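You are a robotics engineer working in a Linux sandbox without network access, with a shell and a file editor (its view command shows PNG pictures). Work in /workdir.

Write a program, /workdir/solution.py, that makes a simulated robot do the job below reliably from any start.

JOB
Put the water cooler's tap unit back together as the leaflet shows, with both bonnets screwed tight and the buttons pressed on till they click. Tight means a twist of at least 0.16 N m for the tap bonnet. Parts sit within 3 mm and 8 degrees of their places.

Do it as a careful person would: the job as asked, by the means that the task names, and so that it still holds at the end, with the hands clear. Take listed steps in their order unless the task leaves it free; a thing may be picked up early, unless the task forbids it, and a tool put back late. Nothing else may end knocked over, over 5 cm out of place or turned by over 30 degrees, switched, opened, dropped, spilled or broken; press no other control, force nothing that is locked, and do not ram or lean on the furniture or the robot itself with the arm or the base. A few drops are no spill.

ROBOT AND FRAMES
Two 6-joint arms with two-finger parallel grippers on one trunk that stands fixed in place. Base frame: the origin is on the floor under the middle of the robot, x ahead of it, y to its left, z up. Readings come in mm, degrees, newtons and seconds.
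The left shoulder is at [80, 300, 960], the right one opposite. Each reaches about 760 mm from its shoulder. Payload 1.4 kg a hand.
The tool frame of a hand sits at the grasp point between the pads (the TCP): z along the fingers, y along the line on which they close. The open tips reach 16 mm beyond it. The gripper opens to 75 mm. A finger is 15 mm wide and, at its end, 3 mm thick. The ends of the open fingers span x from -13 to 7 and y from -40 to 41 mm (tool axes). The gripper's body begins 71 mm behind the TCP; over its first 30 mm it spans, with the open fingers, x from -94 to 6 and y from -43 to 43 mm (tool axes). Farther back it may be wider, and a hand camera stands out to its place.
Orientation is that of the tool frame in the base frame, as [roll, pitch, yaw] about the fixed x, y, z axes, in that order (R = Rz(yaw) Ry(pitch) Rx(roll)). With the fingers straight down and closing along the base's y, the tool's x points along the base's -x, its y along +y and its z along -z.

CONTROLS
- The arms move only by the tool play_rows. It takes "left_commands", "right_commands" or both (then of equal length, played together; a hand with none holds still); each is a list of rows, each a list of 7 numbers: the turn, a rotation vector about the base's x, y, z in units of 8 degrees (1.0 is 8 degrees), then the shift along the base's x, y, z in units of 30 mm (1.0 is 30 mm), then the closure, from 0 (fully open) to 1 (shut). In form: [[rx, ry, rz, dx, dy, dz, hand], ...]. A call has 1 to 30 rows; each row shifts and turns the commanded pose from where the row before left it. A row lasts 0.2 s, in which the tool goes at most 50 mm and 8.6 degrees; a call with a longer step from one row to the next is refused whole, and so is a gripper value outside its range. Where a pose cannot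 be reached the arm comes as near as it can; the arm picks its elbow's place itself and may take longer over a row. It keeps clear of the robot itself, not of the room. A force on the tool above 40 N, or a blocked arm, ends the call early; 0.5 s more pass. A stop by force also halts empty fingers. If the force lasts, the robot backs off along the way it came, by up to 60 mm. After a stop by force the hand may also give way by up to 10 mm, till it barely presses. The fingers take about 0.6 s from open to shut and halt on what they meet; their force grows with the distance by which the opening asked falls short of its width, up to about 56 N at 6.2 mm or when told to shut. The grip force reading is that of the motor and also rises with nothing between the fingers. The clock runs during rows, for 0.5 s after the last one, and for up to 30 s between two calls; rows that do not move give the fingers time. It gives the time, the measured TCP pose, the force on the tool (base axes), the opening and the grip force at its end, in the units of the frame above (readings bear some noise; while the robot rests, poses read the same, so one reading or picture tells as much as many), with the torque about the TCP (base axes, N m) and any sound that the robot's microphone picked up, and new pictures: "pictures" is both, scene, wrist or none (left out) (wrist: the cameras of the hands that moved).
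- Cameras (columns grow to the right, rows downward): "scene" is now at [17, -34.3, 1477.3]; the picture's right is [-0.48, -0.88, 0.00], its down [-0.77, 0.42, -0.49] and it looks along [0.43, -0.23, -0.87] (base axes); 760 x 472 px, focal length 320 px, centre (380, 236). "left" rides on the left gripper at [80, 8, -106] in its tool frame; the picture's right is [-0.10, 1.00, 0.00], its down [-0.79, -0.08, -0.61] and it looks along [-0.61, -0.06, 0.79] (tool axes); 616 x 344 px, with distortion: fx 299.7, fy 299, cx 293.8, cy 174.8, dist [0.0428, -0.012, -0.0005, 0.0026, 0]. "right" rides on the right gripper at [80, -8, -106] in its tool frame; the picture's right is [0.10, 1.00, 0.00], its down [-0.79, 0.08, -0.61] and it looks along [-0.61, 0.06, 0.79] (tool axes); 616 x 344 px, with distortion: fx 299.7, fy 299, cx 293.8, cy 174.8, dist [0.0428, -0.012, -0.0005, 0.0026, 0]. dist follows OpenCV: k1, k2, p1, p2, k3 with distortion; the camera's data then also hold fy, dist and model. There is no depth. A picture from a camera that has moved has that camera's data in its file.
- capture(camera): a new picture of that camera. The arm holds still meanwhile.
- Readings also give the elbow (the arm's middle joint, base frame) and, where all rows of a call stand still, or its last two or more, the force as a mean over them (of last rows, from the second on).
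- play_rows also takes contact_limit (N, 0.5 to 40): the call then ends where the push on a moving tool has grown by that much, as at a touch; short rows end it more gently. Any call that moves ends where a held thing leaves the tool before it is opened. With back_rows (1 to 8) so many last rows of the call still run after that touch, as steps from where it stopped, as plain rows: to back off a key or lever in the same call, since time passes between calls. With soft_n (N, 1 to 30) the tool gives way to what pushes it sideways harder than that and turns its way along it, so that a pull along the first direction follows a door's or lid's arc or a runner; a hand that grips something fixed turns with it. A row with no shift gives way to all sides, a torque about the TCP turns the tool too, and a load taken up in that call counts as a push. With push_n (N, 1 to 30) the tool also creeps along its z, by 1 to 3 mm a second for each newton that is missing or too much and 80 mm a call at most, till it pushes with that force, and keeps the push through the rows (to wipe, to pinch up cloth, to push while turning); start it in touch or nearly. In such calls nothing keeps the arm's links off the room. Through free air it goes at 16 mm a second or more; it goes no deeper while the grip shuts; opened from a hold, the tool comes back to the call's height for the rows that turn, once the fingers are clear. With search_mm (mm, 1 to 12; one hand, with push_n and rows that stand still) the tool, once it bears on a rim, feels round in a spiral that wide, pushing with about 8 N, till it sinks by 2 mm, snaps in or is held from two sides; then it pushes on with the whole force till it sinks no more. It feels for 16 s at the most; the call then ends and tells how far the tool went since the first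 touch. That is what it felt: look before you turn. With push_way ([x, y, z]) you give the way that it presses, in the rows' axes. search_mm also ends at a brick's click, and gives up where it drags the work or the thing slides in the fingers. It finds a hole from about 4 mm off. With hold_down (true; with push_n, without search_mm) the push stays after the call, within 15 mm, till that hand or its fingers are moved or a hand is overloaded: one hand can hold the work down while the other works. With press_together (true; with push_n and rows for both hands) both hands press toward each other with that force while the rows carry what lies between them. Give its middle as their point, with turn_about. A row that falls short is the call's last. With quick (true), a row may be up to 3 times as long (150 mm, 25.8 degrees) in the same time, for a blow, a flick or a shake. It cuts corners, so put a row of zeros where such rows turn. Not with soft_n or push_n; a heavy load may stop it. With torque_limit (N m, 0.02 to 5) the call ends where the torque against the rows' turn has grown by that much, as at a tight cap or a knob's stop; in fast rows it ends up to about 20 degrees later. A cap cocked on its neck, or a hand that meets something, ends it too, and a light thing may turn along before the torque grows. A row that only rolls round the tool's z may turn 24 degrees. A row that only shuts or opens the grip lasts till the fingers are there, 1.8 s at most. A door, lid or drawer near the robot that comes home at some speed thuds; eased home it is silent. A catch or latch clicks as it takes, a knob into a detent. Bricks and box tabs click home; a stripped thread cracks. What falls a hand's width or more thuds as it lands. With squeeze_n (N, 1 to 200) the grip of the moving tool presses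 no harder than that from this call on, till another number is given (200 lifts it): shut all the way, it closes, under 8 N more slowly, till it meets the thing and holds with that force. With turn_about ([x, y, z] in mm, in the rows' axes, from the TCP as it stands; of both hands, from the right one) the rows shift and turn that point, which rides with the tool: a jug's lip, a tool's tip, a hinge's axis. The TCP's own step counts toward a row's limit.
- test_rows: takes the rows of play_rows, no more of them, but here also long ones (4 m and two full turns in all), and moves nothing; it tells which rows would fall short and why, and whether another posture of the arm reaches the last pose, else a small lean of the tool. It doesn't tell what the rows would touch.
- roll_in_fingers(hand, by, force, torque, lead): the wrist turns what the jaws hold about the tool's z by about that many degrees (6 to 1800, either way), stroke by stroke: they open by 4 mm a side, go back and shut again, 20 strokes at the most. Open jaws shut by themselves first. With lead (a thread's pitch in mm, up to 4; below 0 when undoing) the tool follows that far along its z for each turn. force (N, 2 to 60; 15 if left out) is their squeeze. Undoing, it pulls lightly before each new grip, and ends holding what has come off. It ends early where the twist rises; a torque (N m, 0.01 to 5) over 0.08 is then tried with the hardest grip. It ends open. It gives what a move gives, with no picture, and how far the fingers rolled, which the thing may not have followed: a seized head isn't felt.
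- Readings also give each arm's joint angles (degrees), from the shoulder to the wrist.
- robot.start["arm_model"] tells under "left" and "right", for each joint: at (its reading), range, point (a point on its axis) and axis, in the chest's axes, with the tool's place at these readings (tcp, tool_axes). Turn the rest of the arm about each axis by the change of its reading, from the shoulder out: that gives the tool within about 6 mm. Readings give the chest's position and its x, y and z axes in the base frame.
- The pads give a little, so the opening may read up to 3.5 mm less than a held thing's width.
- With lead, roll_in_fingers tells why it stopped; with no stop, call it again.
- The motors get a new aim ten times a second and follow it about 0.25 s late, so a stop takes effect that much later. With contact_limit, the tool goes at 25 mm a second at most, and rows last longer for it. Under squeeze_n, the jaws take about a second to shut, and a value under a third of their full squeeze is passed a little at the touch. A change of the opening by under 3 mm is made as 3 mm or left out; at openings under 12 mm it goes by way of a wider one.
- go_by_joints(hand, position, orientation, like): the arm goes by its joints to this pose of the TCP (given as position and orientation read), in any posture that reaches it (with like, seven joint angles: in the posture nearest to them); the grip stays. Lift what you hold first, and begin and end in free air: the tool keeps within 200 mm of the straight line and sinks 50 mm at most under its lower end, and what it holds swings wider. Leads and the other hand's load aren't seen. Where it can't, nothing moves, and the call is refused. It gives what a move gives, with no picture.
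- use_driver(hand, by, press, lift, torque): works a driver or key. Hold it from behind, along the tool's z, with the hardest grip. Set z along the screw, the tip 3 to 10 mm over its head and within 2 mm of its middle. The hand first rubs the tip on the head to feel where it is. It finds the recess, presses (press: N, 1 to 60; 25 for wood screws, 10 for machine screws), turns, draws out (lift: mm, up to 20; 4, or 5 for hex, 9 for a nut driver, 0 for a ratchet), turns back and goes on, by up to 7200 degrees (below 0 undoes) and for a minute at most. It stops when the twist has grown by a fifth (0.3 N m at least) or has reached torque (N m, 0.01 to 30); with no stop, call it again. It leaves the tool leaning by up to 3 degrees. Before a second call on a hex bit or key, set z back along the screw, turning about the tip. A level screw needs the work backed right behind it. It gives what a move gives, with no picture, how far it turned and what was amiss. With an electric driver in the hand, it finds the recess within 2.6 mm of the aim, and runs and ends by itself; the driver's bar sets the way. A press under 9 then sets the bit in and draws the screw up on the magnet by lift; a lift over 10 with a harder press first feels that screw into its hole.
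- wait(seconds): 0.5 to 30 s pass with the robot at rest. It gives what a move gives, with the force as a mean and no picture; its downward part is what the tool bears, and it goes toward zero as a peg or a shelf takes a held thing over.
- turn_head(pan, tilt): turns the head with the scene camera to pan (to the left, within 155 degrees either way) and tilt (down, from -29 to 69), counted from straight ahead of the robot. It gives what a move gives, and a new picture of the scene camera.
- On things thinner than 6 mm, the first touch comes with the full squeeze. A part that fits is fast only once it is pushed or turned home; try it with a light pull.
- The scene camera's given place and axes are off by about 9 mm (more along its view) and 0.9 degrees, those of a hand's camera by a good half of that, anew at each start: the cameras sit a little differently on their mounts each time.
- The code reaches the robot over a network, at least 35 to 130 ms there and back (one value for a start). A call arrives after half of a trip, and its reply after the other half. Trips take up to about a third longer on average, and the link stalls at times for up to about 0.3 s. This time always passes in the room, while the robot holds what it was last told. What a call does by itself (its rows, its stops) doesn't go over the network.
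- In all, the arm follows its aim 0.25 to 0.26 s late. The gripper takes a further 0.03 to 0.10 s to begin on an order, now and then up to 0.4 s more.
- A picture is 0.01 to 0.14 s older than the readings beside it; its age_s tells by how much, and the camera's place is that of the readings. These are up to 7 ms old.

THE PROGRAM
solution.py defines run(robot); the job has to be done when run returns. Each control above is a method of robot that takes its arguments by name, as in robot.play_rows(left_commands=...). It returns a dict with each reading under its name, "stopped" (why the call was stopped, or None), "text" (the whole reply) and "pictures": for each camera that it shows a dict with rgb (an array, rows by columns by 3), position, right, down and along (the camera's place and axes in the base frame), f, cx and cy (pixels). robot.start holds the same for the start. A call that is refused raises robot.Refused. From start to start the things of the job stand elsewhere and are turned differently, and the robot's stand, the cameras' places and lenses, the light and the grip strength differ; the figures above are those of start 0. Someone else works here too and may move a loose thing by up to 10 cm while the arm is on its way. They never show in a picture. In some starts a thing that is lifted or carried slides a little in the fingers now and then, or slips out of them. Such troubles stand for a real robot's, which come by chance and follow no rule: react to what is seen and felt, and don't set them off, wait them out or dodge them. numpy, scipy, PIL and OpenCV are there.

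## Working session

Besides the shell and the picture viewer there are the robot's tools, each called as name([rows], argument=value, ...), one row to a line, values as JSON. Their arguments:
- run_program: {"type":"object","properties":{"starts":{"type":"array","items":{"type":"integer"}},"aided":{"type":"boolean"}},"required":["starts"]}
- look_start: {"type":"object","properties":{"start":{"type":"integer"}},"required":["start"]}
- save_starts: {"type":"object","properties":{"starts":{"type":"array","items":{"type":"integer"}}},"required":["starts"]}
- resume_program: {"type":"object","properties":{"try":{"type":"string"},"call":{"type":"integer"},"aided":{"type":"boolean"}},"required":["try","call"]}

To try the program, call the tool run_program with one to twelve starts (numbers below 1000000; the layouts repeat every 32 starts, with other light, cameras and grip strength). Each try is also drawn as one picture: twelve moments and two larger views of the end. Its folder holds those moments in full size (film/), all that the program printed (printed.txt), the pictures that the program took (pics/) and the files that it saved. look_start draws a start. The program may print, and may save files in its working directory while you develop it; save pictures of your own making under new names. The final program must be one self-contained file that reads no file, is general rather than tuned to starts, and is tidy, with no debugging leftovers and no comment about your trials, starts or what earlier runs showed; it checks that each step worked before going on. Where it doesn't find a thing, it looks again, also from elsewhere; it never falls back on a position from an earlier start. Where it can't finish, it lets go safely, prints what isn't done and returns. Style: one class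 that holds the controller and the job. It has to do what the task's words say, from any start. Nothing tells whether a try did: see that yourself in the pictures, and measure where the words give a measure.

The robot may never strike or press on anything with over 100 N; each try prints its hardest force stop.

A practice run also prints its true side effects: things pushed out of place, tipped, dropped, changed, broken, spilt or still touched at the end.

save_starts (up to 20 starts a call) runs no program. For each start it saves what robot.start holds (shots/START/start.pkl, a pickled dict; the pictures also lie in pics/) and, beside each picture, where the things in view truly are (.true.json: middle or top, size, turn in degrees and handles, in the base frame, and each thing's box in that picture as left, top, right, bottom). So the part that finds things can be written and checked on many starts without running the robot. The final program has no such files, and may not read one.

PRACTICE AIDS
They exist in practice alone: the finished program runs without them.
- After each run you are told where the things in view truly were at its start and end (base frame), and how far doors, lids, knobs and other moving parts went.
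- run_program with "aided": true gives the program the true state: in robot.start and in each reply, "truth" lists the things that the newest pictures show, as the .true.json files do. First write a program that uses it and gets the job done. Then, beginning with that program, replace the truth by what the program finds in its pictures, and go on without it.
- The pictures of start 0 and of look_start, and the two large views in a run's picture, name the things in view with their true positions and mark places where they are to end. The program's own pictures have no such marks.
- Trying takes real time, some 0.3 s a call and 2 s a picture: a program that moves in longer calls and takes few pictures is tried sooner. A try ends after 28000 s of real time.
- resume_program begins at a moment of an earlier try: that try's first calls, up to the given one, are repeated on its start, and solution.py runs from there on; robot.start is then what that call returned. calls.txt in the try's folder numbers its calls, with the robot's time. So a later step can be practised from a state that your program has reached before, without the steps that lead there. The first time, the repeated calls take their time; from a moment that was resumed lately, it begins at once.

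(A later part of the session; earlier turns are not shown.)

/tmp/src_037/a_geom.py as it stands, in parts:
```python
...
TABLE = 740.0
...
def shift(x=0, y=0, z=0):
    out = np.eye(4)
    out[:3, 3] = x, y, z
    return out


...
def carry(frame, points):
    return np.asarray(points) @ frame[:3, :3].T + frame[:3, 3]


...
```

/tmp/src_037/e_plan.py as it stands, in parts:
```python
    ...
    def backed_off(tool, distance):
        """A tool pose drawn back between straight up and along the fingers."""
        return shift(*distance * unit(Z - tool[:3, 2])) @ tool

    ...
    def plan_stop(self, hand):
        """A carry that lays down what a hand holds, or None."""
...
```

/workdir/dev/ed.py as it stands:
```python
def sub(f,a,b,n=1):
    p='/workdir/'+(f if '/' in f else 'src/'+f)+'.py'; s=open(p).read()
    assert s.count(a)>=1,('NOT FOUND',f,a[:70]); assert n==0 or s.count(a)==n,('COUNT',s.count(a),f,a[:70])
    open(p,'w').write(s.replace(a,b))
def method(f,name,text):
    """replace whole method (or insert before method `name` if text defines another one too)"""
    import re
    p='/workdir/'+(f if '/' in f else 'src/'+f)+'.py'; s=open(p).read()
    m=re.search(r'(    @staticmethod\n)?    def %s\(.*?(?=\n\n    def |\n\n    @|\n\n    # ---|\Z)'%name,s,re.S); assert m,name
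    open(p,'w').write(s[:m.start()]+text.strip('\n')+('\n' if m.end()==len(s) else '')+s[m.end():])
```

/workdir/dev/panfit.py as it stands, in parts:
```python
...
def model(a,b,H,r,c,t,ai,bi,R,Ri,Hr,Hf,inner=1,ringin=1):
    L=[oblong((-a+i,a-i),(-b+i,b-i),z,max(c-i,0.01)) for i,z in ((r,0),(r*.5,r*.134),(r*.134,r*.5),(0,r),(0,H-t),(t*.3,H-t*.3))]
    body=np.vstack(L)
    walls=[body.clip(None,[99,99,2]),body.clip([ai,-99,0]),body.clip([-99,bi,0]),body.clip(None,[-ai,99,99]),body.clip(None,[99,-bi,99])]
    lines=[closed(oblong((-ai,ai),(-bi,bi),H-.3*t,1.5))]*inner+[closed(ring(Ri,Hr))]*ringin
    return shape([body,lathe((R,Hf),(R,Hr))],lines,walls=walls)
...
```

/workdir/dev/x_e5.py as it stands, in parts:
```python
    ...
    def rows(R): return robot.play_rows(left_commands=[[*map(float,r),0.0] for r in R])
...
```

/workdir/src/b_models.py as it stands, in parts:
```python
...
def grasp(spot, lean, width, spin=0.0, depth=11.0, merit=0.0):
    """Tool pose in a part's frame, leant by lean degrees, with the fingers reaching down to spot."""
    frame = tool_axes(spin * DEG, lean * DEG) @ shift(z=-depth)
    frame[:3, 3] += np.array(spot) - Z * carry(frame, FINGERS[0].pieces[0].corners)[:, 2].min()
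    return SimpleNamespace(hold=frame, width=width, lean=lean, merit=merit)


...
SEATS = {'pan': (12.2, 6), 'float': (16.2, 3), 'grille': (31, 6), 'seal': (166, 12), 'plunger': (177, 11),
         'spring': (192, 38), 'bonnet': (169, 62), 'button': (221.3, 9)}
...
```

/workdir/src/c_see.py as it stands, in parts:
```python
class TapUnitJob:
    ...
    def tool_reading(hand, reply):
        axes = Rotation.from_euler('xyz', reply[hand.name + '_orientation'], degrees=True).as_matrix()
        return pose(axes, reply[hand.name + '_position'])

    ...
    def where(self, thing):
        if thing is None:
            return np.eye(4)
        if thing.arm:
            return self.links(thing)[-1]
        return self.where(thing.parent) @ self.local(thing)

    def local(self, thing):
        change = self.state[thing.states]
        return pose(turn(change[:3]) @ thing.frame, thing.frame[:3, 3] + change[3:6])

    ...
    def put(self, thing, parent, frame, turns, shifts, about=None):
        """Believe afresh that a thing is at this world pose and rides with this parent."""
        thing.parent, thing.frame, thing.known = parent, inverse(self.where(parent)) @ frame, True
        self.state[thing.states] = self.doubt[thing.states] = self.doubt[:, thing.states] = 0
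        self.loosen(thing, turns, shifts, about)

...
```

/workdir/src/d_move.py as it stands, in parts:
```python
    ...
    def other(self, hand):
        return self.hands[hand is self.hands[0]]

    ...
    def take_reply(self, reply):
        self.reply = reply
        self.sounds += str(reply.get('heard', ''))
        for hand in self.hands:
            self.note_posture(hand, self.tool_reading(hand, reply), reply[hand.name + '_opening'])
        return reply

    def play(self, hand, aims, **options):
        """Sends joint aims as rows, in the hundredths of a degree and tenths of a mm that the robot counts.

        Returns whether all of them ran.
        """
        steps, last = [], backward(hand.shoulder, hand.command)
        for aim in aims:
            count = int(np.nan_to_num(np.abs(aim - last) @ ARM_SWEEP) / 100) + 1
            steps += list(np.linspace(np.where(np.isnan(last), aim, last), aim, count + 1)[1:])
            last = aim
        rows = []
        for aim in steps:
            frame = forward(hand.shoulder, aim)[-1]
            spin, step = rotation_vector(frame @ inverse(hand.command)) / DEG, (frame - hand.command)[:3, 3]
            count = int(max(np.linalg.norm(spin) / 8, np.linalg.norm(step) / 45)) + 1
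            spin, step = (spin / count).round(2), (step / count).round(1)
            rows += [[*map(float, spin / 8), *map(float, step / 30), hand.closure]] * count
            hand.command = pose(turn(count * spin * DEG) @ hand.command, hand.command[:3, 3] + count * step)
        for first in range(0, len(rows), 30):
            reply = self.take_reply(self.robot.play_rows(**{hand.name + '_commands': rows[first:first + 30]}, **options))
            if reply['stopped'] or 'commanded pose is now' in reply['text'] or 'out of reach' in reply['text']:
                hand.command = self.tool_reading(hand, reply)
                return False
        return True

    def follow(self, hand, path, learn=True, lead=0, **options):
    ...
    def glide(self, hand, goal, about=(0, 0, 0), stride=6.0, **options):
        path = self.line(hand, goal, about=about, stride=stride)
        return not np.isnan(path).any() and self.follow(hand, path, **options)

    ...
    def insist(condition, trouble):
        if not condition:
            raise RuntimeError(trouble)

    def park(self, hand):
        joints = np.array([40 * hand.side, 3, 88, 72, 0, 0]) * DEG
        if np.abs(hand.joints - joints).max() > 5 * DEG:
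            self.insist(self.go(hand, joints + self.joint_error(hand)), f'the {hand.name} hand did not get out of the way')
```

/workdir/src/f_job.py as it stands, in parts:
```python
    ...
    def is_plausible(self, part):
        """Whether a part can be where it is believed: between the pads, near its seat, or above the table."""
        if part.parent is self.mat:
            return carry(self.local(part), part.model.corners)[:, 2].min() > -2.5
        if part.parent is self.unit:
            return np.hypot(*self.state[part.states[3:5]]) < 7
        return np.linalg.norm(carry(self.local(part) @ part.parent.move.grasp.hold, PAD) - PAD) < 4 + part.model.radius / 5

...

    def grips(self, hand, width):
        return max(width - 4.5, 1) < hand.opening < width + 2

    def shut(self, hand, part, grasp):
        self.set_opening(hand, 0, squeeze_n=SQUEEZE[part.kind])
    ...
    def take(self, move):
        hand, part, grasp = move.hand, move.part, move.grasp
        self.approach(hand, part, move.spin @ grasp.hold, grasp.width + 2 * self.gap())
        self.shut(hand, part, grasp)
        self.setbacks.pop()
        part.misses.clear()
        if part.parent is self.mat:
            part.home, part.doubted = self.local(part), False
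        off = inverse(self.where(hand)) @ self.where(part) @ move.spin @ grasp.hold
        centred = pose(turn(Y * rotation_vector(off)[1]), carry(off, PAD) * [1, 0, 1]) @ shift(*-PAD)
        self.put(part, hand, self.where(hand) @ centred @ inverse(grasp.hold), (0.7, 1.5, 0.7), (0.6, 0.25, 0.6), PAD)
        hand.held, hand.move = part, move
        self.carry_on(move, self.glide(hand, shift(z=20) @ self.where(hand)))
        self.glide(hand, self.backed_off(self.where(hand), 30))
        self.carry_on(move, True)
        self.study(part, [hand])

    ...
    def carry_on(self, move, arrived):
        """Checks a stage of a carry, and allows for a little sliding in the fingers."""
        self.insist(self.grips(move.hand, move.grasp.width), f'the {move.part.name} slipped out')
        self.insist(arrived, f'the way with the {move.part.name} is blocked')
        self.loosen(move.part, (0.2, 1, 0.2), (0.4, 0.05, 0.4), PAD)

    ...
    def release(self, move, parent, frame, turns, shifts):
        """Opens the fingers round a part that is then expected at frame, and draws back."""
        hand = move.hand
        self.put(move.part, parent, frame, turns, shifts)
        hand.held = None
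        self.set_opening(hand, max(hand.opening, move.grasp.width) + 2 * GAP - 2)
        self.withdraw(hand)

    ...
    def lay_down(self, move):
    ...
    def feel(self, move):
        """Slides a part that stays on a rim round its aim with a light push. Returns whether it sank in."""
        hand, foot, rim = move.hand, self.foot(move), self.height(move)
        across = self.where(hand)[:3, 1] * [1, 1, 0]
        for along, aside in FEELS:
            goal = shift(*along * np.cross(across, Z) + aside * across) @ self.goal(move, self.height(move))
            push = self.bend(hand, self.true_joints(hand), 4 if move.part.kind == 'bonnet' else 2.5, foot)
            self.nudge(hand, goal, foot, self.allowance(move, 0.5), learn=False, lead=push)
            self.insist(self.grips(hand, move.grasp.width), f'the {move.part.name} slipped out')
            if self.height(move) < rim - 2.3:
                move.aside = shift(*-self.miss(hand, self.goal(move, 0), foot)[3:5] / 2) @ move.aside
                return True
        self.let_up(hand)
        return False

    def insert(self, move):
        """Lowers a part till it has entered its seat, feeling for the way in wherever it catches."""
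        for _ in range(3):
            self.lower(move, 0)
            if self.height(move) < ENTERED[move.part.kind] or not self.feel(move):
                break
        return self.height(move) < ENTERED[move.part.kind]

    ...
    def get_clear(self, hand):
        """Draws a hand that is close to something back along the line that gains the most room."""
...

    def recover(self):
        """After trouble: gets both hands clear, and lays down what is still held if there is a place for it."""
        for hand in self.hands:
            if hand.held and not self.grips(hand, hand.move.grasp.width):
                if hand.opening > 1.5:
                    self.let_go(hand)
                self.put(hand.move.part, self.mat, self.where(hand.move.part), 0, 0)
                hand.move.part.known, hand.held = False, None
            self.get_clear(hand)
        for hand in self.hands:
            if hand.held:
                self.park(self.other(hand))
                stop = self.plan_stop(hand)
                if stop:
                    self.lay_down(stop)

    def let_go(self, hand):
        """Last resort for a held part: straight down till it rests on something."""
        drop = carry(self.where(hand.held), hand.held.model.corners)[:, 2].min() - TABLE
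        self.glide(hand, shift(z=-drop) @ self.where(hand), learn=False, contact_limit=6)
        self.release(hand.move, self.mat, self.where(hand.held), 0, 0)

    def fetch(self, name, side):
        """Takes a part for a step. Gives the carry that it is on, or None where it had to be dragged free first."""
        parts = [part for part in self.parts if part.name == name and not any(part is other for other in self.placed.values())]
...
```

```bash
cd /workdir && sed -n 100,229p src/b_models.py && cat dev/x_dev.py dev/x_e4.py dev/x_e1.py dev/x_run.py dev/build.py; sed -n 288,298p src/f_job.py
```

```text
JOINT_ERROR = np.array([0.6, 1.0, 0.7, 3.5, 2.5, 2.5]) * DEG
TRUED_POSTURE = np.array([0, 20, 85, 75, 0, 0]) * DEG
HAND_MASS_CENTRE = np.array([-44, 0, -110])
FLEX = np.array([0, 0, 0, 0.007, 0.007, 0.007]) * DEG
DRIFT = np.array([0.12, 0.12, 0.12, 0.25, 0.3, 0.25]) * DEG
STIFFNESS = np.array([80, 80, 80, 10, 10, 10]) * 1000.0
FRICTION = np.array([0.22, 0.55, 0.45, 0.36, 0.3, 0.3]) * DEG
# How far each joint moves the hand per radian, and the room that a way should leave, or else may.
ARM_SWEEP = np.array([750, 750, 500, 250, 200, 320])
ROOMS = (22, 11, 5)
# Free play to either side, which the arm's weight takes up in all but the first joint.
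BACKLASH = np.array([0.135, 0.03, 0, 0, 0, 0]) * DEG


def grasp(spot, lean, width, spin=0.0, depth=11.0, merit=0.0):
    """Tool pose in a part's frame, leant by lean degrees, with the fingers reaching down to spot."""
    frame = tool_axes(spin * DEG, lean * DEG) @ shift(z=-depth)
    frame[:3, 3] += np.array(spot) - Z * carry(frame, FINGERS[0].pieces[0].corners)[:, 2].min()
    return SimpleNamespace(hold=frame, width=width, lean=lean, merit=merit)


def round_grasps(low, width, leans, best):
    return [grasp((0, 0, low), lean, width, merit=-abs(lean - best) / 10) for lean in leans]


def crosswise_grasps(height, width, beyond, leans):
    """Grasps of a lying round part at a height on its axis, with the fingertips so far beyond that axis."""
    grasps = []
    for lean in leans:
        frame, way = tool_axes(0, lean * DEG) @ shift(z=-11), np.sign(lean)
        corners = carry(frame, FINGERS[0].pieces[0].corners)
        depths = way * corners[:, 0]
        level = corners[depths > depths.max() - 2, 2].mean()
        grasps.append(SimpleNamespace(hold=shift(way * (beyond - depths.max()), 0, height - level / 2) @ frame,
                                      width=width, lean=lean, merit=-4))
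    return grasps


def endwise_grasps(length, depths):
    """Grasps of a lying part by its two ends."""
    return [SimpleNamespace(hold=shift(z=length / 2) @ turn(X * side * np.pi / 2) @ shift(z=-depth), width=length, lean=0,
                            merit=-depth / 2) for side in (1, -1) for depth in depths]


FROM_TOP, FROM_FOOT = (35, 50, 65, 90, -50, -70, -90), (115, 140, -105, -120, -135, -147)
LEANS = (-20, 0, 15, 25, 35, 42, 48, 53)
SIDE_LEANS = (-52, -45, -35, -20, 0, 20, 35, 45, 52)
GRASPS = {
    'pan': [grasp((x, 83.8, 12), lean, 2.3) for x, leans in ((-12, SIDE_LEANS[3:6]), (-4, SIDE_LEANS[4:])) for lean in leans]
    + [grasp((-27.8, y, 12), lean, 2.3, 90) for y in (-61, -40, 0, 40) for lean in SIDE_LEANS[2 + (y > -50):]]
    + [grasp((-27.8, 63, 12), lean, 2.3, 90) for lean in SIDE_LEANS[4:8]],
    'float': round_grasps(14.5, 10, LEANS, 50) + crosswise_grasps(8, 21.8, 7, FROM_TOP + FROM_FOOT),
    'grille': [grasp((0, y, 4.8), lean, 58, 90) for y in (0, 30, 55, 73) for lean in SIDE_LEANS],
    'seal': round_grasps(14.5, 18, LEANS, 40) + crosswise_grasps(18, 18, 6, FROM_TOP)
    + crosswise_grasps(6, 17.6, 6, FROM_FOOT) + endwise_grasps(21.8, (12,)),
    'plunger': round_grasps(32, 7, LEANS + (65,), 40) + crosswise_grasps(34, 7, 4, FROM_TOP + FROM_FOOT[:2])
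    + crosswise_grasps(13, 17.1, 6.5, FROM_FOOT[2:]),
    'spring': round_grasps(6, 12.7, LEANS, 40) + crosswise_grasps(10, 12.7, 4.8, FROM_TOP + FROM_FOOT)
    + endwise_grasps(17.4, (14,)),
    'bonnet': [grasp((0, 0, 18), lean, 34.6, depth=7, merit=-abs(lean - 70) / 20)
               for lean in (*range(40, 141, 10), *range(-140, -39, 10))] + endwise_grasps(46, (8, 15))
    + crosswise_grasps(12, 34.6, 9, FROM_FOOT[2:]),
    'button': round_grasps(3, 25.6, LEANS, 40) + round_grasps(7, 25.6, (56,), 20) + crosswise_grasps(8, 25.6, 7, FROM_TOP)
    + crosswise_grasps(4, 25.6, 7, FROM_FOOT) + endwise_grasps(16.7, (10,)),
}
# Height of each part's foot in the unit, and how far it sinks from first touch to there.
SEATS = {'pan': (12.2, 6), 'float': (16.2, 3), 'grille': (31, 6), 'seal': (166, 12), 'plunger': (177, 11),
         'spring': (192, 38), 'bonnet': (169, 62), 'button': (221.3, 9)}
PAD = np.array([0, 0, 11.0])
TILTS = {'pan': (10, 14, 18, 23), 'float': (9, 13, 17), 'grille': (10, 14, 18, 23)}
BANKS = {'float': 10, 'grille': 3.5, 'seal': 10, 'plunger': 8, 'spring': 10, 'bonnet': 8, 'button': 12}
SQUEEZE = {'pan': 200, 'float': 20, 'grille': 200, 'seal': 20, 'plunger': 25, 'spring': 12, 'bonnet': 200, 'button': 200}


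def resting(kind, tilt, lift=0.0):
    """Pose of a part that lies over the origin with its axis tilted by so many degrees."""
    frame = turn(Y * tilt * DEG) @ shift(*-SHAPES[kind].middle)
    return shift(z=lift - carry(frame, SHAPES[kind].corners)[:, 2].min()) @ frame


# How the parts are laid out, then how else they can come to lie.
RESTS = {'pan': [resting('pan', 0)],
         'float': [resting('float', tilt) for tilt in (0, 90, 125)],
         'grille': [resting('grille', 0, 10), resting('grille', 0)],
         'seal': [resting('seal', tilt) for tilt in (0, 90, 180)],
         'plunger': [resting('plunger', tilt) for tilt in (0, 98)],
         'spring': [resting('spring', tilt) for tilt in (0, 90)],
         'bonnet': [resting('bonnet', tilt) for tilt in (90, 0, 180)],
         'button': [resting('button', tilt) for tilt in (0, 90, 180)]}
# Colours as logarithms against the mat's (brightness, red, blue), and how far the hues may stray.
COLOURS = {'pan': (-1.12, 0.37, -0.15, 0.13), 'grille': (0.28, 0.36, -0.18, 0.13), 'bonnet': (-0.88, 0.33, -0.14, 0.13),
           'float': (-0.66, 1.6, -0.95, 0.3), 'seal': (-0.74, 0.97, -1.33, 0.28), 'blue button': (-0.24, -0.1, 0.58, 0.2),
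           'grey button': (0.24, 0.35, -0.16, 0.11), 'plunger': (0.18, 0.38, -0.32, 0.14), 'spring': (-0.18, 0.26, -0.11, 0.14)}
PARTS = ('blue button', 'seal', 'seal', 'float', 'grille', 'pan', 'bonnet', 'bonnet', 'plunger', 'plunger',
         'grey button', 'spring', 'spring')
TABLE_EDGE = -238.0
CELL = 2.0
CHART = np.dstack(np.broadcast_arrays(*np.mgrid[-270:270:CELL, -500:500:CELL], 14.0))


def chart_cell(point):
    return tuple(((point - CHART[0, 0])[:2] / CELL).astype(int).clip(0, np.array(CHART.shape[:2]) - 1))


# The leaflet's steps: the part and its tap (1 is cold, on the left; 0 is the drip tray).
STEPS = [('pan', 0), ('float', 0), ('grille', 0), *product(('seal', 'plunger', 'spring', 'bonnet'), (1, -1)),
         ('blue button', 1), ('grey button', -1)]
GUIDES = {'float': 'pan', 'grille': 'pan', 'spring': 'plunger', 'bonnet': 'plunger', 'button': 'plunger'}
SURVEY_SPOTS = [(-150, 120), (-140, 330), (80, 300), (20, 170)]
SPARE_SPOTS = [(-60, 0), (-200, 0), (-200, 250), (-60, 400), (-60, 250), (150, 330), (40, 130)]
GAP = 5.0
STROKE_OPENING = 48.0
DRAG_OPENING = 44.0
DRAG_LEANS = (0, 20, 35, 45, 52, 55, 58, 61)


def seat(kind, side):
    """A part's final pose in the unit's frame."""
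    return shift(0, side * TAP_SPACING, SEATS[kind][0])


# Pushes that bring a part home (N); how far above its seat it may be let go; how far off it may then sit.
TUCKS = {'pan': 1.7, 'float': 0.7, 'grille': 1.4}
ENTRIES = {'pan': (3, 3, 0), 'float': (0.8, 0, -1.7), 'grille': (1.4, 2.6, 1.2)}
PRESSES = {'seal': (6, 10), 'plunger': (6,), 'bonnet': (4,), 'button': (7, 11, 14, 17)}
ENTERED = {'pan': 2.8, 'float': 1.6, 'grille': 3, 'seal': 10.6, 'plunger': 8, 'spring': 3, 'bonnet': 5.6, 'button': 4}
FEELS = [(0, 0), (-1.5, 0), (0, 1.3), (1.5, 0), (0, -1.3), (-3, 0), (-1.5, 1.8), (1.5, 1.8), (3, 0), (1.5, -1.8), (-1.5, -1.8), (0, 0)]
HOME = {'pan': (3.5, 2), 'float': (2, 1.6), 'grille': (4, 3), 'seal': (3, 4), 'plunger': (3, 4), 'spring': (6, 6), 'bonnet': (7.7, 4)}
SITS = {'pan': (2.8, 1.8, 3), 'float': (2.8, 1.6, 6), 'grille': (2.8, 1.8, 3), 'seal': (3, 3, 12), 'plunger': (3, 3, 8),
        'spring': (4, 4, 15), 'button': (3, 3, 9)}
import pickle,time,os,sys,traceback,glob
np.set_printoptions(precision=1,suppress=True,linewidth=220,legacy='1.25')
NAMES={'drip pan':'pan','drip float':'float','drip grille':'grille','tap seal':'seal','tap plunger':'plunger','tap spring':'spring','tap bonnet':'bonnet','blue tap button':'blue','grey tap button':'grey','cooler tap unit':'unit'}
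KEEP=False; LOG=[None]; DEPTH=[0]; SIX=np.array([57.3,57.3,57.3,1,1,1])
def log(*a):
    if LOG[0] is None: LOG[0]=open('dev.txt','w')
    print(' '*DEPTH[0],*a,file=LOG[0],flush=True)
class Wrap:
    def __init__(s,robot,n=0): s.r=robot; s.start=robot.start; s.Refused=robot.Refused; s.n=n; s.truth=list(robot.start.get('truth',[])); s.log=[]; s.lags=[]; s.last=robot.start; s.seen={}
    def __getattr__(s,k):
        f=getattr(s.r,k)
        def g(**a):
            try: r=f(**a)
            except s.Refused as e: log('REFUSED',k,e); raise
            s.n+=1
            if s.n>4200: raise TimeoutError('too many calls')
            if r.get('truth') and r.get('pictures'):
                s.truth=r['truth']
            if 'time_s' in r: s.last=r
            s.log.append((s.n,k,a,{q:v for q,v in r.items() if q not in('pictures','arm_model')}))
            odd=[l for l in r.get('text','').split('\n') if l and not l.startswith(('left','right','time_s','chest','head pan','taken','truth','stops so far'))]
            if odd and k not in('capture','turn_head'): log('!#%d'%s.n,' | '.join(odd)[:200])
            return r
        return g
def truth_frame(t):
    k=NAMES[t['name']]; c=np.array(t['centre'],float); yaw=t.get('yaw',0)*DEG
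    if k=='unit': return shift(*c[:2],740)@turn(Z*(yaw+np.pi/2))@shift(-16.5)
    if k=='bonnet' and abs(t.get('tilt',0))>45: return shift(*c)@turn(Z*yaw)@turn(-Y*np.pi/2)@shift(z=-23)
    return shift(c[0],c[1],t['foot_top_z'][0])@turn(Z*(yaw+np.pi/2)*(k in('pan','grille')))
class Dev(TapUnitJob):
    shots=None; note=''
    def open_view(s,name,picture):
        v=super().open_view(name,picture); v.fits=[]; v.n=s.robot.n; v.note=s.note
        if s.shots is None: s.shots=[]
        s.flush(); s.shots.append(v)
        if KEEP: pickle.dump(dict(name=name,picture=picture,job=s.freeze(),truth=s.robot.truth,note=s.note),open('v%04d.pkl'%v.n,'wb'))
        return v
    def flush(s,keep=1):
        if not keep: pickle.dump(s.robot.log,open('log.pkl','wb')); pickle.dump(s.robot.lags,open('lags.pkl','wb'))
        while s.shots and len(s.shots)>keep:
            v=s.shots.pop(0); g=235/max(60,np.percentile(v.rgb[::4,::4],99))
            im=cv2.resize(cv2.convertScaleAbs(v.rgb,alpha=float(g)),None,fx=2,fy=2,interpolation=cv2.INTER_CUBIC)
            for pixels,normals,offsets,left,strength,ok in {f[-1][:4]:f for f in sorted(v.fits,key=lambda f:float(f[-1].split(':')[1]))}.values():
                for u,l,st in zip((((pixels+normals*(offsets-left)[:,None]+.5)*2-.5)*8).astype(int).tolist(),left,strength):
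                    cv2.circle(im,u,7,(0,255,0) if abs(l)<.8 and st>1.6 else (255,0,255) if st>1.6 else (255,160,0),-1,cv2.LINE_AA,3)
            if v.camera.name!='scene': im=np.ascontiguousarray(im[::-1,::-1])
            cv2.putText(im,'%d %s %s %s'%(v.n,v.camera.name,v.note,' '.join(f[-1] for f in v.fits))[:110],(6,24),0,.7,(255,255,0),2)
            cv2.imwrite('o%04d.jpg'%v.n,im[...,::-1],[1,85])
    def report_fit(s,views,group,traces,owners,pixels,normals,offsets,left,strength,support):
        for view in views:
            k=np.array([t[0] is view for t in traces])[owners]
            if k.any(): view.fits.append((pixels[k],normals[k],offsets[k],left[k],strength[k],'%s:%.2f'%(group[0].name[:4],min(.99,np.mean((abs(left[k])<.8)&(strength[k]>1.6))))))
    def freeze(s):
        return pickle.dumps({k:v for k,v in vars(s).items() if k not in('robot','shots','reply')})
    def checkpoint(s,tag):
        open('ck_%s.pkl'%tag,'wb').write(pickle.dumps((s.robot.n,s.freeze()))); log('CHECKPOINT',tag,'call',s.robot.n,'t',s.robot.last.get('time_s'),'cpu %.0f'%time.process_time())
    def sd(s,thing,rel=None,at=(0,0,0)):
        J=s.twists(thing)-s.twists(rel); p=carry(s.where(thing),at); J=np.vstack([J[:3]/DEG,J[3:]-skew(p)@J[:3]]); return np.sqrt(np.diag(J@s.doubt@J.T).clip(0))
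    def true_of(s,p):
        c=carry(s.where(p),p.model.middle); T=[t for t in s.robot.truth if NAMES.get(t['name'])==p.name.split()[0]]
        if not T: return ''
        t=min(T,key=lambda t:np.linalg.norm(t['centre']-c)); U=[t for t in s.robot.truth if t['name']=='cooler tap unit']; u=(s.where(s.unit)-truth_frame(U[0]))[:3,3] if U and np.linalg.norm((c-s.where(s.unit)[:3,3])[:2])<80 else 0
        return 'd%s t%s'%(c-t['centre']-u,t.get('tilt'))
    def state_of(s,p):
        F=inverse(s.where(s.unit))@s.where(p); return '%s@%s %s ax%s y%.1f %s'%(p.name,p.parent.name,F[:3,3],F[:2,2]/DEG,azimuth(F[:3,0])/DEG,s.true_of(p))
    def study(s,part,hands,guide=None):
        r=super().study(part,hands,guide); V=s.shots[-len(hands):]
        log('#%d'%V[-1].n,' '.join(v.camera.name[0].upper()+' '+' '.join(f[-1][:2]+f[-1][-2:] for f in v.fits if f[-1][:4]!='fing') for v in V),'' if r else 'UNSEEN',s.state_of(part)); return r
    def force(s,h): r=s.reply; return 'F%s T%s op %.1f'%(np.array(r[h.name+'_force']),np.array2string(np.array(r[h.name+'_torque']),precision=2),h.opening)
    def settle(s,hand,goal,about=(0,0,0),allowed=(1,1,1.5,.7,.7,1),tries=8,**o):
        n=s.robot.n; DEPTH[0]+=100; r=super().settle(hand,goal,about,allowed,tries,**o); DEPTH[0]-=100
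        if s.robot.n>n: log('settle',s.robot.n-n,s.miss(hand,goal,about)*SIX,'' if r else 'FAIL')
        return r
    def follow(s,hand,path,learn=True,lead=0,**o):
        P=np.array([s.true_joints(hand),*path]); way=np.tanh(np.diff(P,axis=0)[-1]/(.03*DEG))*(np.ptp(P,axis=0)>.1*DEG); sag,fr,q0=hand.sag.copy(),hand.friction.copy(),hand.joints.copy()
        r=super().follow(hand,path,learn,lead,**o)
        s.robot.lags.append(dict(n=s.robot.n,hand=hand.name,way=way,learn=learn,done=r,span=np.ptp(P,axis=0),sag=sag,fr=fr,q0=q0,q=hand.joints.copy(),aim=backward(hand.shoulder,hand.command),err=P[-1]-s.true_joints(hand)))
        return r
    def nudge(s,hand,goal,about,allowed,**o):
        r=super().nudge(hand,goal,about,allowed,**o)
        if DEPTH[0]<100: log('nudge #%d'%s.robot.n,s.miss(hand,goal,about)*SIX,'h %.1f'%s.height(hand.move) if hand.held else '',s.force(hand))
        return r
    def press(s,hand,force,point,**o):
        r=super().press(hand,force,point,**o)
        if hand.held: log('press',force,'h %.1f'%s.height(hand.move),s.force(hand),s.sounds)
        return r
    def twist(s,hand,part,angle,step,force,limit):
        n=len(s.robot.log); r=super().twist(hand,part,angle,step,force,limit); q=s.robot.log[-2][3]; U=s.local(s.unit)
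        log('twist #%d %.0f of %.0f'%(s.robot.n,r[0]/DEG,angle/DEG),r[1],q[hand.name+'_force'],q[hand.name+'_torque'],'unit',U[:2,3],'%.1f'%(azimuth(U[:3,0])/DEG)); return r
    def find_way(s,hand,goal,wanted):
        t=time.process_time(); r=super().find_way(hand,goal,wanted)
        if not r or wanted<20 or time.process_time()-t>3: log('travel',hand.name,wanted,len(r) if r else 'NONE',s.links(hand,goal)[-1,:3,3],'%.0fs'%(time.process_time()-t))
        return r
    def locate(s,views,part,rests):
        r=super().locate(views,part,rests); log('locate',len(views),part.name,[(round(m,1),carry(f,part.model.middle).round().tolist()) for m,f in r]); return r
    def plan(s,parts,side):
        t=time.process_time(); m=super().plan(parts,side)
        if m.pull is not None: log('PLAN drag',m.part.name,m.hand.name,m.pull,'rating %.1f'%m.rating,(s.where(m.part)@m.hold)[:3,2],m.tip,'%.0fs'%(time.process_time()-t)); return m
        T=m.target
        log('PLAN',m.part.name,m.side,m.hand.name,'grasp',m.number,'lean',m.grasp.lean,'rating %.1f'%m.rating,'to',T[:3,3],T[:3,2],'%.0fs'%(time.process_time()-t)); return m
    def plan_strokes(s,part):
        r=super().plan_strokes(part); log('STROKES',r[0].name,r[1].lean,r[2]/DEG,r[3]/DEG); return r
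    def insist(s,c,trouble):
        if not c: log('TROUBLE #%d'%s.robot.n,trouble)
        super().insist(c,trouble)
    def install(s,name,side):
        s.note=name; s.checkpoint('%s%d'%(name.split()[0],side)); r=super().install(name,side); log('INSTALLED' if r else 'FAILED',name,side); return r
def traced(name):
    base=getattr(TapUnitJob,name)
    def f(s,*a,**k):
        log('>',name,'#%d'%s.robot.n); DEPTH[0]+=1
        try: return base(s,*a,**k)
        finally: DEPTH[0]-=1
    setattr(Dev,name,f)
def _home(s,move):
    part=move.part; r=TapUnitJob.is_home(s,move); c=s.low_edge(move).T
    log('HOME' if r else 'NOTHOME',part.kind,'behind',c[0],'above',c[1],s.state_of(move.guide) if move.guide else ''); return r
Dev.is_home=_home
def _confirm(s,view,part,frame,rests):
    r=TapUnitJob.confirm(s,view,part,frame,rests); log('confirm',r,sorted([f[-1][-4:] for f in view.fits if f[-1][:4]==part.name[:4]])[::-1][:6],s.state_of(part)); return r
Dev.confirm=_confirm
for _n in ('drag','slot_in','feel','tuck','take','mate','lay_down','leave_seated','start_thread','screw','hunt','calibrate'): traced(_n)
def remodel(j):
    for t in j.things:
        if t.name=='body': t.model=STALK if t.model.corners[:,0].max()>50 else PALM
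        elif t.name=='unit': t.model=UNIT
        elif hasattr(t,'kind'): t.model=SHAPES[t.kind]; t.misses=getattr(t,'misses',[])
def thaw(robot,run,tag):
    n,b=pickle.loads(open(glob.glob('/workdir/runs/%s/ck_%s.pkl'%(run,tag))[0],'rb').read()); j=Dev.__new__(Dev); j.robot=Wrap(robot,n); vars(j).update(pickle.loads(b))
    j.reply=robot.start; remodel(j); j.random=np.random.default_rng(1)
    return j
def replay(run,n):
    d=pickle.load(open(glob.glob('/workdir/runs/%s/v%04d.pkl'%(run,n))[0],'rb')); j=Dev.__new__(Dev); vars(j).update(pickle.loads(d['job']))
    remodel(j); cam=j.hands[HANDS.index(d['name'])].camera if d['name']!='scene' else j.eye
    pic=d['picture']; v=SimpleNamespace(camera=cam,rgb=pic['rgb'],given=lens_of(pic),image=edge_image(pic['rgb']),maps={},fits=[])
    return j,v,d
def guarded(j,f):
    try: f()
    except Exception: traceback.print_exc(file=sys.stdout); log(traceback.format_exc())
    j.flush(0); print('calls',j.robot.n,'cpu %.0f'%time.process_time())
KEEP=True
class Drop(Dev):
    armed=False; drops=(); step=None
    def install(s,name,side):
        s.step=(name,side); return super().install(name,side)
    def go(s,hand,joints,rooms=ROOMS):
        s.armed=bool(hand.held) and s.step in s.drops
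        return super().go(hand,joints,rooms)
    def follow(s,hand,path,learn=True,lead=0,**o):
        if not s.armed: return super().follow(hand,path,learn,lead,**o)
        s.armed=False; s.drops.remove(s.step); k=min(len(path),int(s.dice.integers(2,16)))
        super().follow(hand,path[:k]); log('DROP',s.step,k,'of',len(path),s.where(hand.held)[:3,3]-s.where(s.unit)[:3,3])
        s.set_opening(hand,hand.opening+14); s.robot.wait(seconds=1); s.set_opening(hand,0); return False
def run(robot):
    j=Drop(Wrap(robot)); j.dice=np.random.default_rng(int(robot.start['pictures']['scene']['rgb'].sum()))
    j.drops=[STEPS[i] for i in j.dice.choice(len(STEPS),4,replace=False)]; log('drops',j.drops)
    def go():
        for st in STEPS: j.install(*st)
        j.assemble([])
    guarded(j,go)
KEEP=False
def run(robot):
    j=Dev(Wrap(robot)); guarded(j,lambda: j.assemble(STEPS[:3]))
KEEP=True
def run(robot):
    j=Dev(Wrap(robot)); guarded(j,j.run)
import sys
names=['a_geom','b_models','c_see','d_move','e_find','e_plan','f_job']
import os
s=''.join(open(f'/workdir/src/{n}.py').read() for n in names if os.path.exists(f'/workdir/src/{n}.py'))
for t in sys.argv[1:]: s+='\n\n'+open(f'/workdir/dev/{t}.py').read()
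open('/workdir/solution.py','w').write(s); compile(s,'solution.py','exec'); print(len(s.split('\n')),'lines')
        self.study(part, [hand])

    # ------------------------------------------------------------ seating

    def watch(self, move):
        """Looks at the part and its seat with both hands' cameras. The grille hides too much of the pan."""
        if move.end and move.hand.held:
            self.loosen(move.part, (0.3, 2, 0.3), (3, 0.3, 3), PAD)
        return self.study(move.part, self.hands, None if move.part.kind == 'grille' else move.guide)

    def post_observer(self, move):
```

```bash
cd /workdir && cat dev/ed.py dev/lg.sh dev/sm.sh; sed -n 1,100p src/b_models.py; grep -n "confirm True\|TROUBLE\|PLAN" runs/038_start19*/dev.txt | head -50
```

```text
def sub(f,a,b,n=1):
    p='/workdir/'+(f if '/' in f else 'src/'+f)+'.py'; s=open(p).read()
    assert s.count(a)>=1,('NOT FOUND',f,a[:70]); assert n==0 or s.count(a)==n,('COUNT',s.count(a),f,a[:70])
    open(p,'w').write(s.replace(a,b))
def method(f,name,text):
    """replace whole method (or insert before method `name` if text defines another one too)"""
    import re
    p='/workdir/'+(f if '/' in f else 'src/'+f)+'.py'; s=open(p).read()
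    m=re.search(r'(    @staticmethod\n)?    def %s\(.*?(?=\n\n    def |\n\n    @|\n\n    # ---|\Z)'%name,s,re.S); assert m,name
    open(p,'w').write(s[:m.start()]+text.strip('\n')+('\n' if m.end()==len(s) else '')+s[m.end():])
#!/bin/bash
# lg.sh RUN FROM TO : log lines between call numbers
awk -v a=$2 -v b=$3 '{ if (match($0,/#[0-9]+/)) n=substr($0,RSTART+1,RLENGTH-1)+0; if (n>=a && n<=b) print }' /workdir/runs/$1/dev.txt | sed -E 's/ +/ /g; s/\[ /[/g; s/ \]/]/g; s/ T\[[^]]*\]//; s/ op [0-9.]+//; s/(pan|float|grille|seal|plunger|spring|bonnet|button)@/@/' | cut -c1-${4:-150}
#!/bin/bash
# sm.sh RUN : summary
for d in /workdir/runs/$1*; do echo == $(basename $d) $(tail -1 $d/printed.txt); grep -E "${2:-TROUB|!#|travel|REFUS|NOTHOME|FAILED|Error}" $d/dev.txt | sed -E 's/CHECKPOINT/CK/; s/ +/ /g; s/ d\[.*//; s/rating //; s/ (pan|plunger)@unit.*//' | cut -c1-110; done


# ---------------------------------------------------------------- models
# A thing's origin is the middle of its foot, z up. The unit's origin is under its pan's middle,
# x towards its back wall.

TAP_SPACING, TAP_TOP, PAN_PLAY = 52.1, 178.0, 0.9


def finger_shape(side):
    outer = np.array([[6.3, 0.6, 15.9], [7.3, 2.2, 12.4], [5.9, 7.7, -9.6], [6.5, 9.7, -17.6],
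                      [6.3, 16.3, -32.6], [6.3, 21, -43.6]])
    inner = np.array([[-2.2, 0, 15.6], [-7.4, 0, 12.4], [-20.7, 0.2, -2.6], [-34.7, 1.25, -17.6],
                      [-46.5, 2, -30.6], [-52, 2.6, -35.6]])
    cuts = np.stack([outer, inner, outer * [1, 0, 1] + inner * Y, inner + 2.5 * Y], axis=1)
    blanks = [np.vstack(cuts[:3]), np.vstack(cuts[2:]),
              np.vstack([cuts[5], block((-94, 6.5), (2, 25.5), (-71, -53))])]
    return shape([], [np.vstack([outer[::-1], inner]) * [1, side, 1]], [b * [1, side, 1] for b in blanks])


def unit_shape():
    solids = [soft_block((-48.3, 81.7), (-100, 100), (-20, 12.2), 3.3),
              soft_block((46, 80.2), (-95.3, 95.3), (0, 168.1), 6)]
    lines = [oblong((-29.8, 29.8), (-85.8, 85.8), 17.8), oblong((-33.9, 33.9), (-89.9, 89.9), 17.8)]
    blanks = []
    for side in (1, -1):
        blanks += [block((30.1 * side, 33.9 * side), (-89.9, 89.9), (12, 17.7)),
                   block((-33.9, 33.9), (86.1 * side, 89.9 * side), (12, 17.7))]
        tap = shift(y=side * TAP_SPACING)
        solids += [carry(tap, lathe((13, 151.9), (13.3, TAP_TOP))),
                   carry(tap, lathe((4.1, 131.9), (6.5, 153), sides=16))]
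        lines += [carry(tap, ring(9.3, TAP_TOP)), carry(tap, ring(13.1, 159))]
        blanks.append(carry(tap @ shift(z=160) @ turn(Y * np.pi / 2), lathe((6.5, 12), (6.5, 48), sides=8)))
    return shape(solids, [closed(line) for line in lines], blanks)


def pan_shape():
    walls = [block((-28.3, 28.3), (-84.3, 84.3), (0, 2))]
    for side in (1, -1):
        walls += [block((26.7 * side, 29 * side), (-83.3, 83.3), (0.6, 23.5)),
                  block((-27.3, 27.3), (82.7 * side, 85 * side), (0.6, 23.5))]
    return shape([soft_block((-29, 29), (-85, 85), (0, 24), 0.9, 2.8), lathe((13.1, 3), (13.1, 6.8))],
                 [closed(ring(11.7, 6.8))], walls=walls)


def grille_shape():
    slots = [oblong((-18.9, 18.9), (side * (18 + 9 * k) - 1.85, side * (18 + 9 * k) + 1.85), 9)
             for k in range(7) for side in (1, -1)]
    lines = [closed(line) for line in [ring(6, 9), oblong((-29.1, 29.1), (-85.2, 85.2), 9, 5.3), *slots]]
    return shape([], lines, [block((-29, 29), (-85, 85), (5, 9), 5.3), block((-25.3, 25.3), (-81.3, 81.3), (0, 5))])


FINGERS = [finger_shape(side) for side in (1, -1)]
PALM = shape([block((-94, 6), (-37, 37), (-91, -66)), block((-87, -1), (-43, 43), (-91, -71)),
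              block((-93, -70), (-15, 15), (-109, -91)), lathe((28, -150), (28, -91), sides=12) - 44 * X])
STALK = shape([block((-17, 72), (-12, 12), (-126, -115)),
               np.array([[x, y, z] for x, z in ((80, -103), (98, -118), (85, -134), (67, -120)) for y in (-21, 21)], float)])
UNIT = unit_shape()
MAT = shape([], [closed(oblong((-223.5, 91.5), (-380, 380), 0))])
SHAPES = {
    'pan': pan_shape(),
    'float': shape([lathe((10.9, 0), (10.9, 13.6)), lathe((5, 13), (5, 21.2), (3.5, 23.7), sides=16)]),
    'grille': grille_shape(),
    'seal': shape([lathe((7.4, 0), (8.7, 2), (9.05, 21.8))], [closed(ring(3.35, 21.8))]),
    'plunger': shape([lathe((8.55, 11), (8.55, 14.9)), lathe((3.5, 14), (3.5, 50.2), (2.3, 52.9), sides=16),
                      lathe((1.9, 0), (2.9, 2.6), (2.9, 12), sides=16)]),
    'spring': shape([lathe((5.8, -0.2), (6.35, 1), (6.35, 16), (5.5, 17.3))]),
    'bonnet': shape([lathe((17.3, 0), (17.3, 41.7), (14.7, 46), sides=32)],
                    [closed(ring(14.4, 0)), closed(ring(4.2, 46))]),
    'button': shape([lathe((12.85, 0), (12.8, 13.1), (11.25, 15), (5, 16.7))]),
}

# Balls that cover the arm up to the gripper: joint, centre in that joint's frame, radius.
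ARM_BALLS = np.array([[1, 0, 0, z, 48] for z in range(0, 265, 44)]
                     + [[2, -min(z, 60), 0, z, 40] for z in range(35, 246, 35)]
                     + [[3, -50, 0, 35, 38], [3, -55, 0, 74, 42], [4, 0, 0, -5, 42], [4, 0, 0, 30, 30]], float)
MOUNT_PLATE = shape([block((-200, 172), (-405, 405), (798, 864))])
HEAD_POST = block((-60, 60), (-45, 45), (860, 1500))
TABLE_TOP = block((-260, 400), (-1500, 1500), (-60, 0))
# Kept clear, in the mat's frame: the wall, the leaflet and its stand, the next workplaces.
SURROUNDINGS = [(np.eye(4), block((285, 400), (-1500, 1500), (0, 900))),
                (np.eye(4), block((99, 300), (-223, 223), (0, 100))),
                (shift(100, 0, 100) @ turn(Y * 35 * DEG), block((0, 120), (-213, 213), (0, 330))),
                (np.eye(4), block((-110, 60), (455, 1200), (0, 205))),
                (np.eye(4), block((-260, 300), (440, 1200), (0, 15))),
                (np.eye(4), block((-260, 58), (-1200, -447), (0, 135))),
                (np.eye(4), block((90, 300), (-1200, -490), (0, 400)))]
# Sockets, pegs and rails that belong to the mat.
SURROUNDINGS += [(shift(26, y), lathe((8, 0), (8, 12))) for y in (-235, 235)]
SURROUNDINGS += [(shift(-52, y), lathe((4, 0), (4, 6))) for y in (-166, 166)]
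SURROUNDINGS += [(shift(0, y), block((-200, -117), (-4, 4), (0, 10))) for y in (-55, -156)]


def arm_balls(frames):
    joints = frames[ARM_BALLS[:, 0].astype(int)]
    return np.einsum('nab,nb->na', joints[:, :3, :3], ARM_BALLS[:, 1:4]) + joints[:, :3, 3]


# The joints read wrong by about this much, but such that the tool's place is right in one posture.
JOINT_ERROR = np.array([0.6, 1.0, 0.7, 3.5, 2.5, 2.5]) * DEG
11: confirm True ['0.99', '0.99', '0.99', '0.99', '0.88', '0.56'] bonnet@mat [  3.3 357.2  17.4] ax[-24.2 -51.9] y-115.0 d[-0.4  0.9  0.4] t90
13: confirm True ['0.99', '0.99', '0.99', '0.81', '0.79', '0.55'] bonnet@mat [ -77.8 -389.5   17.4] ax[17.3 54.6] y72.4 d[-1.8  0.7  0.4] t90
23:  confirm True ['0.90', '0.90', '0.87', '0.86', '0.63', '0.39'] plunger@mat [  24.9 -206.3   10.6] ax[-16.6  54.3] y-73.0 d[-0.6  0.1 -0.1] t98
24: PLAN pan 0 right grasp 33 lean 0 rating 18.4 to [-1.4  0.  21.2] [-0.3 -0.   1. ] 1s
77:   TROUBLE #152 the pan slipped out
81:  confirm True [] pan@mat [120.5 234.8   0. ] ax[0. 0.] y-0.0 d[109.8 235.6 -15. ] t7
82: PLAN pan 0 left grasp 6 lean 45 rating 15.3 to [-1.4  0.  21.2] [-0.3  0.   1. ] 1s
88:  TROUBLE #184 the fingers missed the pan
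89: PLAN pan 0 left grasp 6 lean 45 rating 14.5 to [-1.4  0.  21.2] [-0.3  0.   1. ] 1s
95:  TROUBLE #201 the fingers missed the pan
99:  confirm True [] pan@mat [ -12.7 -428.5   -0. ] ax[0. 0.] y89.9 d[ -22.5 -428.1  -15. ] t7
100: PLAN pan 0 right grasp 7 lean 52 rating 17.1 to [-0.4  0.  17.2] [-0.2 -0.   1. ] 1s
107:  TROUBLE #231 the fingers missed the pan
114:  confirm True [] pan@mat [ -12.6 -428.5   -0. ] ax[0. 0.] y89.9 d[ -22.8 -428.3  -15. ] t7
115: PLAN pan 0 right grasp 7 lean 52 rating 15.8 to [-0.4 -0.  17.2] [-0.2  0.   1. ] 1s
118:  TROUBLE #267 the pan has moved
137: TROUBLE #343 the pan is not to be seen
140:  confirm True [] pan@mat [ -12.  -428.7   -0. ] ax[0. 0.] y90.0 d[ -22.7 -428.7  -15. ] t7
141: PLAN pan 0 right grasp 7 lean 52 rating 15.8 to [-0.4 -0.  17.2] [-0.2 -0.   1. ] 1s
144:  TROUBLE #359 the pan has moved
161:  confirm True [] pan@mat [ -12.2 -428.6   -0. ] ax[0. 0.] y90.0 d[ -22.9 -428.6  -15. ] t7
162: PLAN pan 0 right grasp 7 lean 52 rating 15.8 to [-0.4  0.  17.2] [-0.2  0.   1. ] 1s
165:  TROUBLE #447 the pan has moved
166: PLAN pan 0 right grasp 34 lean 20 rating 18.5 to [-1.4  0.  21.2] [-0.3 -0.   1. ] 1s
173:  TROUBLE #462 the fingers missed the pan
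188: TROUBLE #529 the pan is not to be seen
197:  confirm True [] pan@mat [ -11.  -428.7   -0. ] ax[0. 0.] y90.2 d[ -22.5 -428.6  -15. ] t7
198: PLAN pan 0 right grasp 7 lean 52 rating 15.8 to [-0.4  0.  17.2] [-0.2  0.   1. ] 1s
204:  TROUBLE #586 the fingers missed the pan
207:  confirm True [] pan@mat [119.5 233.7   0. ] ax[0. 0.] y0.2 d[109.4 233.6 -15. ] t7
208: PLAN pan 0 left grasp 5 lean 35 rating 12.7 to [-2.3  0.  23.5] [-0.4 -0.   0.9] 1s
215:  TROUBLE #614 the fingers missed the pan
232: TROUBLE #688 the pan is not to be seen
254: TROUBLE #774 the pan is not to be seen
```

```bash
cd /workdir && cat > /tmp/e1.py <<'EOF'
import sys; sys.path.insert(0,'dev')
from ed import *
# 1. grip check in play
sub('d_move','''        for first in range(0, len(rows), 30):
            reply = self.take_reply(self.robot.play_rows(**{hand.name + '_commands': rows[first:first + 30]}, **options))
            if reply['stopped'] or 'commanded pose is now' in reply['text'] or 'out of reach' in reply['text']:
                hand.command = self.tool_reading(hand, reply)
                return False
        return True
''','''        done = True
        while rows and done:
            reply = self.take_reply(self.robot.play_rows(**{hand.name + '_commands': rows[:30]}, **options))
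            done = not (reply['stopped'] or 'commanded pose is now' in reply['text'] or 'out of reach' in reply['text'])
            rows, hand.command = rows[30:], hand.command if done else self.tool_reading(hand, reply)
        if hand.held:
            self.insist(self.grips(hand, hand.move.grasp.width), f'the {hand.held.name} slipped out')
        return done

    def pinches(self, hand):
        return hand.opening > 1 and self.reply[hand.name + '_finger_force'] > 3

    def grips(self, hand, width):
        return self.pinches(hand) and width - 4.5 < hand.opening < width + 2
''')
sub('d_move',"Returns whether all of them ran.","Returns whether all of them ran, and raises where a held part is lost on the way.")
sub('f_job','''    def grips(self, hand, width):
        return max(width - 4.5, 1) < hand.opening < width + 2

''','')
sub('f_job','''        self.insist(self.grips(move.hand, move.grasp.width), f'the {move.part.name} slipped out')
        self.insist(arrived''','''        self.insist(arrived''')
sub('f_job','''            self.insist(self.grips(move.hand, move.grasp.width), f'the {move.part.name} slipped out')
''','')
sub('f_job','''            self.insist(self.grips(hand, move.grasp.width), f'the {move.part.name} slipped out')
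''','')
method('f_job','recover','''
    def recover(self):
        """After trouble: gets both hands clear, and lays down what is still held if there is a place for it."""
        for hand in self.hands:
            part = hand.held
            if part and not self.grips(hand, hand.move.grasp.width):
                if self.pinches(hand):
                    self.let_go(hand)
                self.put(part, self.mat, self.where(part), 0, 0)
                part.known, hand.held = False, None
            self.get_clear(hand)
        for hand in self.hands:
            if hand.held:
                self.park(self.other(hand))
                stop = self.plan_stop(hand)
                if stop:
                    self.lay_down(stop)
''')
method('f_job','let_go','''
    def let_go(self, hand):
        """Last resort for a held part: straight down till it rests on something."""
        part, hand.held = hand.held, None
        drop = carry(self.where(part), part.model.corners)[:, 2].min() - TABLE
        self.glide(hand, shift(z=-drop) @ self.where(hand), learn=False, contact_limit=6)
        self.release(hand.move, self.mat, self.where(part), 0, 0)
''')
# take: straight lift from a seat
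sub('f_job','''        if part.parent is self.mat:
            part.home, part.doubted = self.local(part), False
''','''        lift = SEATS[part.kind][1] + 8 if part.parent is self.unit else 20
        if part.parent is self.mat and self.local(part)[2, 3] < 14:
            part.home, part.doubted = self.local(part), False
''')
sub('f_job','''        self.carry_on(move, self.glide(hand, shift(z=20) @ self.where(hand)))
        self.glide(hand, self.backed_off(self.where(hand), 30))
        self.carry_on(move, True)
''','''        self.carry_on(move, self.glide(hand, shift(z=lift) @ self.where(hand)))
        self.glide(hand, self.backed_off(self.where(hand), 30))
        self.carry_on(move, True)
''')
EOF
python3 /tmp/e1.py; grep -n "def bounds" -A22 src/a_geom.py; grep -n "def distances" -A10 src/a_geom.py; grep -n "part.home" src/*.py
```

```text
203:def bounds(frame, corners, margin=0.0):
204-    """Obstacle round the corners: its inverse pose, half sizes and the radius of its upright edges."""
205-    middle, half = (corners.min(0) + corners.max(0)) / 2, np.ptp(corners, axis=0) / 2
206-    is_round = np.linalg.norm((corners - middle)[:, :2], axis=1).max() < 1.05 * half[:2].min()
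207-    return np.r_[inverse(frame @ shift(*middle))[:3].ravel(), half + margin, (half[:2].min() + margin) * is_round]
208-
209-
210-def distances(obstacles, points):
211-    """Signed distance from each obstacle to each point."""
212-    back, corner = obstacles[:, :12].reshape(-1, 3, 4), obstacles[:, 15:]
213-    x, y, z = (np.abs(back[..., :3] @ points.T + back[..., 3:]) - obstacles[:, 12:15, None]).swapaxes(0, 1)
214-    x, y = x + corner, y + corner
215-    flat = np.hypot(x.clip(0), y.clip(0)) + np.maximum(x, y).clip(max=0) - corner
216-    return np.hypot(flat.clip(0), z.clip(0)) + np.maximum(flat, z).clip(max=0)
217-
218-
219-def hidden(pieces, eye, points, margin):
220-    """Which points the pieces, grown by margin, hide from the eye."""
221-    out, rays = np.zeros(len(points), bool), eye - points
222-    length = np.maximum((rays ** 2).sum(1), 1e-9)
223-    for piece in pieces:
224-        along = np.clip(((piece.middle - points) * rays).sum(1) / length, 0, 1)
225-        miss = np.linalg.norm(points + along[:, None] * rays - piece.middle, axis=1)
210:def distances(obstacles, points):
211-    """Signed distance from each obstacle to each point."""
212-    back, corner = obstacles[:, :12].reshape(-1, 3, 4), obstacles[:, 15:]
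213-    x, y, z = (np.abs(back[..., :3] @ points.T + back[..., 3:]) - obstacles[:, 12:15, None]).swapaxes(0, 1)
214-    x, y = x + corner, y + corner
215-    flat = np.hypot(x.clip(0), y.clip(0)) + np.maximum(x, y).clip(max=0) - corner
216-    return np.hypot(flat.clip(0), z.clip(0)) + np.maximum(flat, z).clip(max=0)
217-
218-
219-def hidden(pieces, eye, points, margin):
220-    """Which points the pieces, grown by margin, hide from the eye."""
src/b_models.py:221:# Pushes that bring a part home (N); how far above its seat it may be let go; how far off it may then sit.
src/c_see.py:21:            part.home, part.drags, part.misses = None, 0, []
src/e_plan.py:112:        if part.home is not None:
src/e_plan.py:113:            yield mat @ part.home
src/f_job.py:212:            part.home, part.doubted = self.local(part), False
src/f_job.py:414:        """Brings a held part home, trying again where it stays on a rim."""
```

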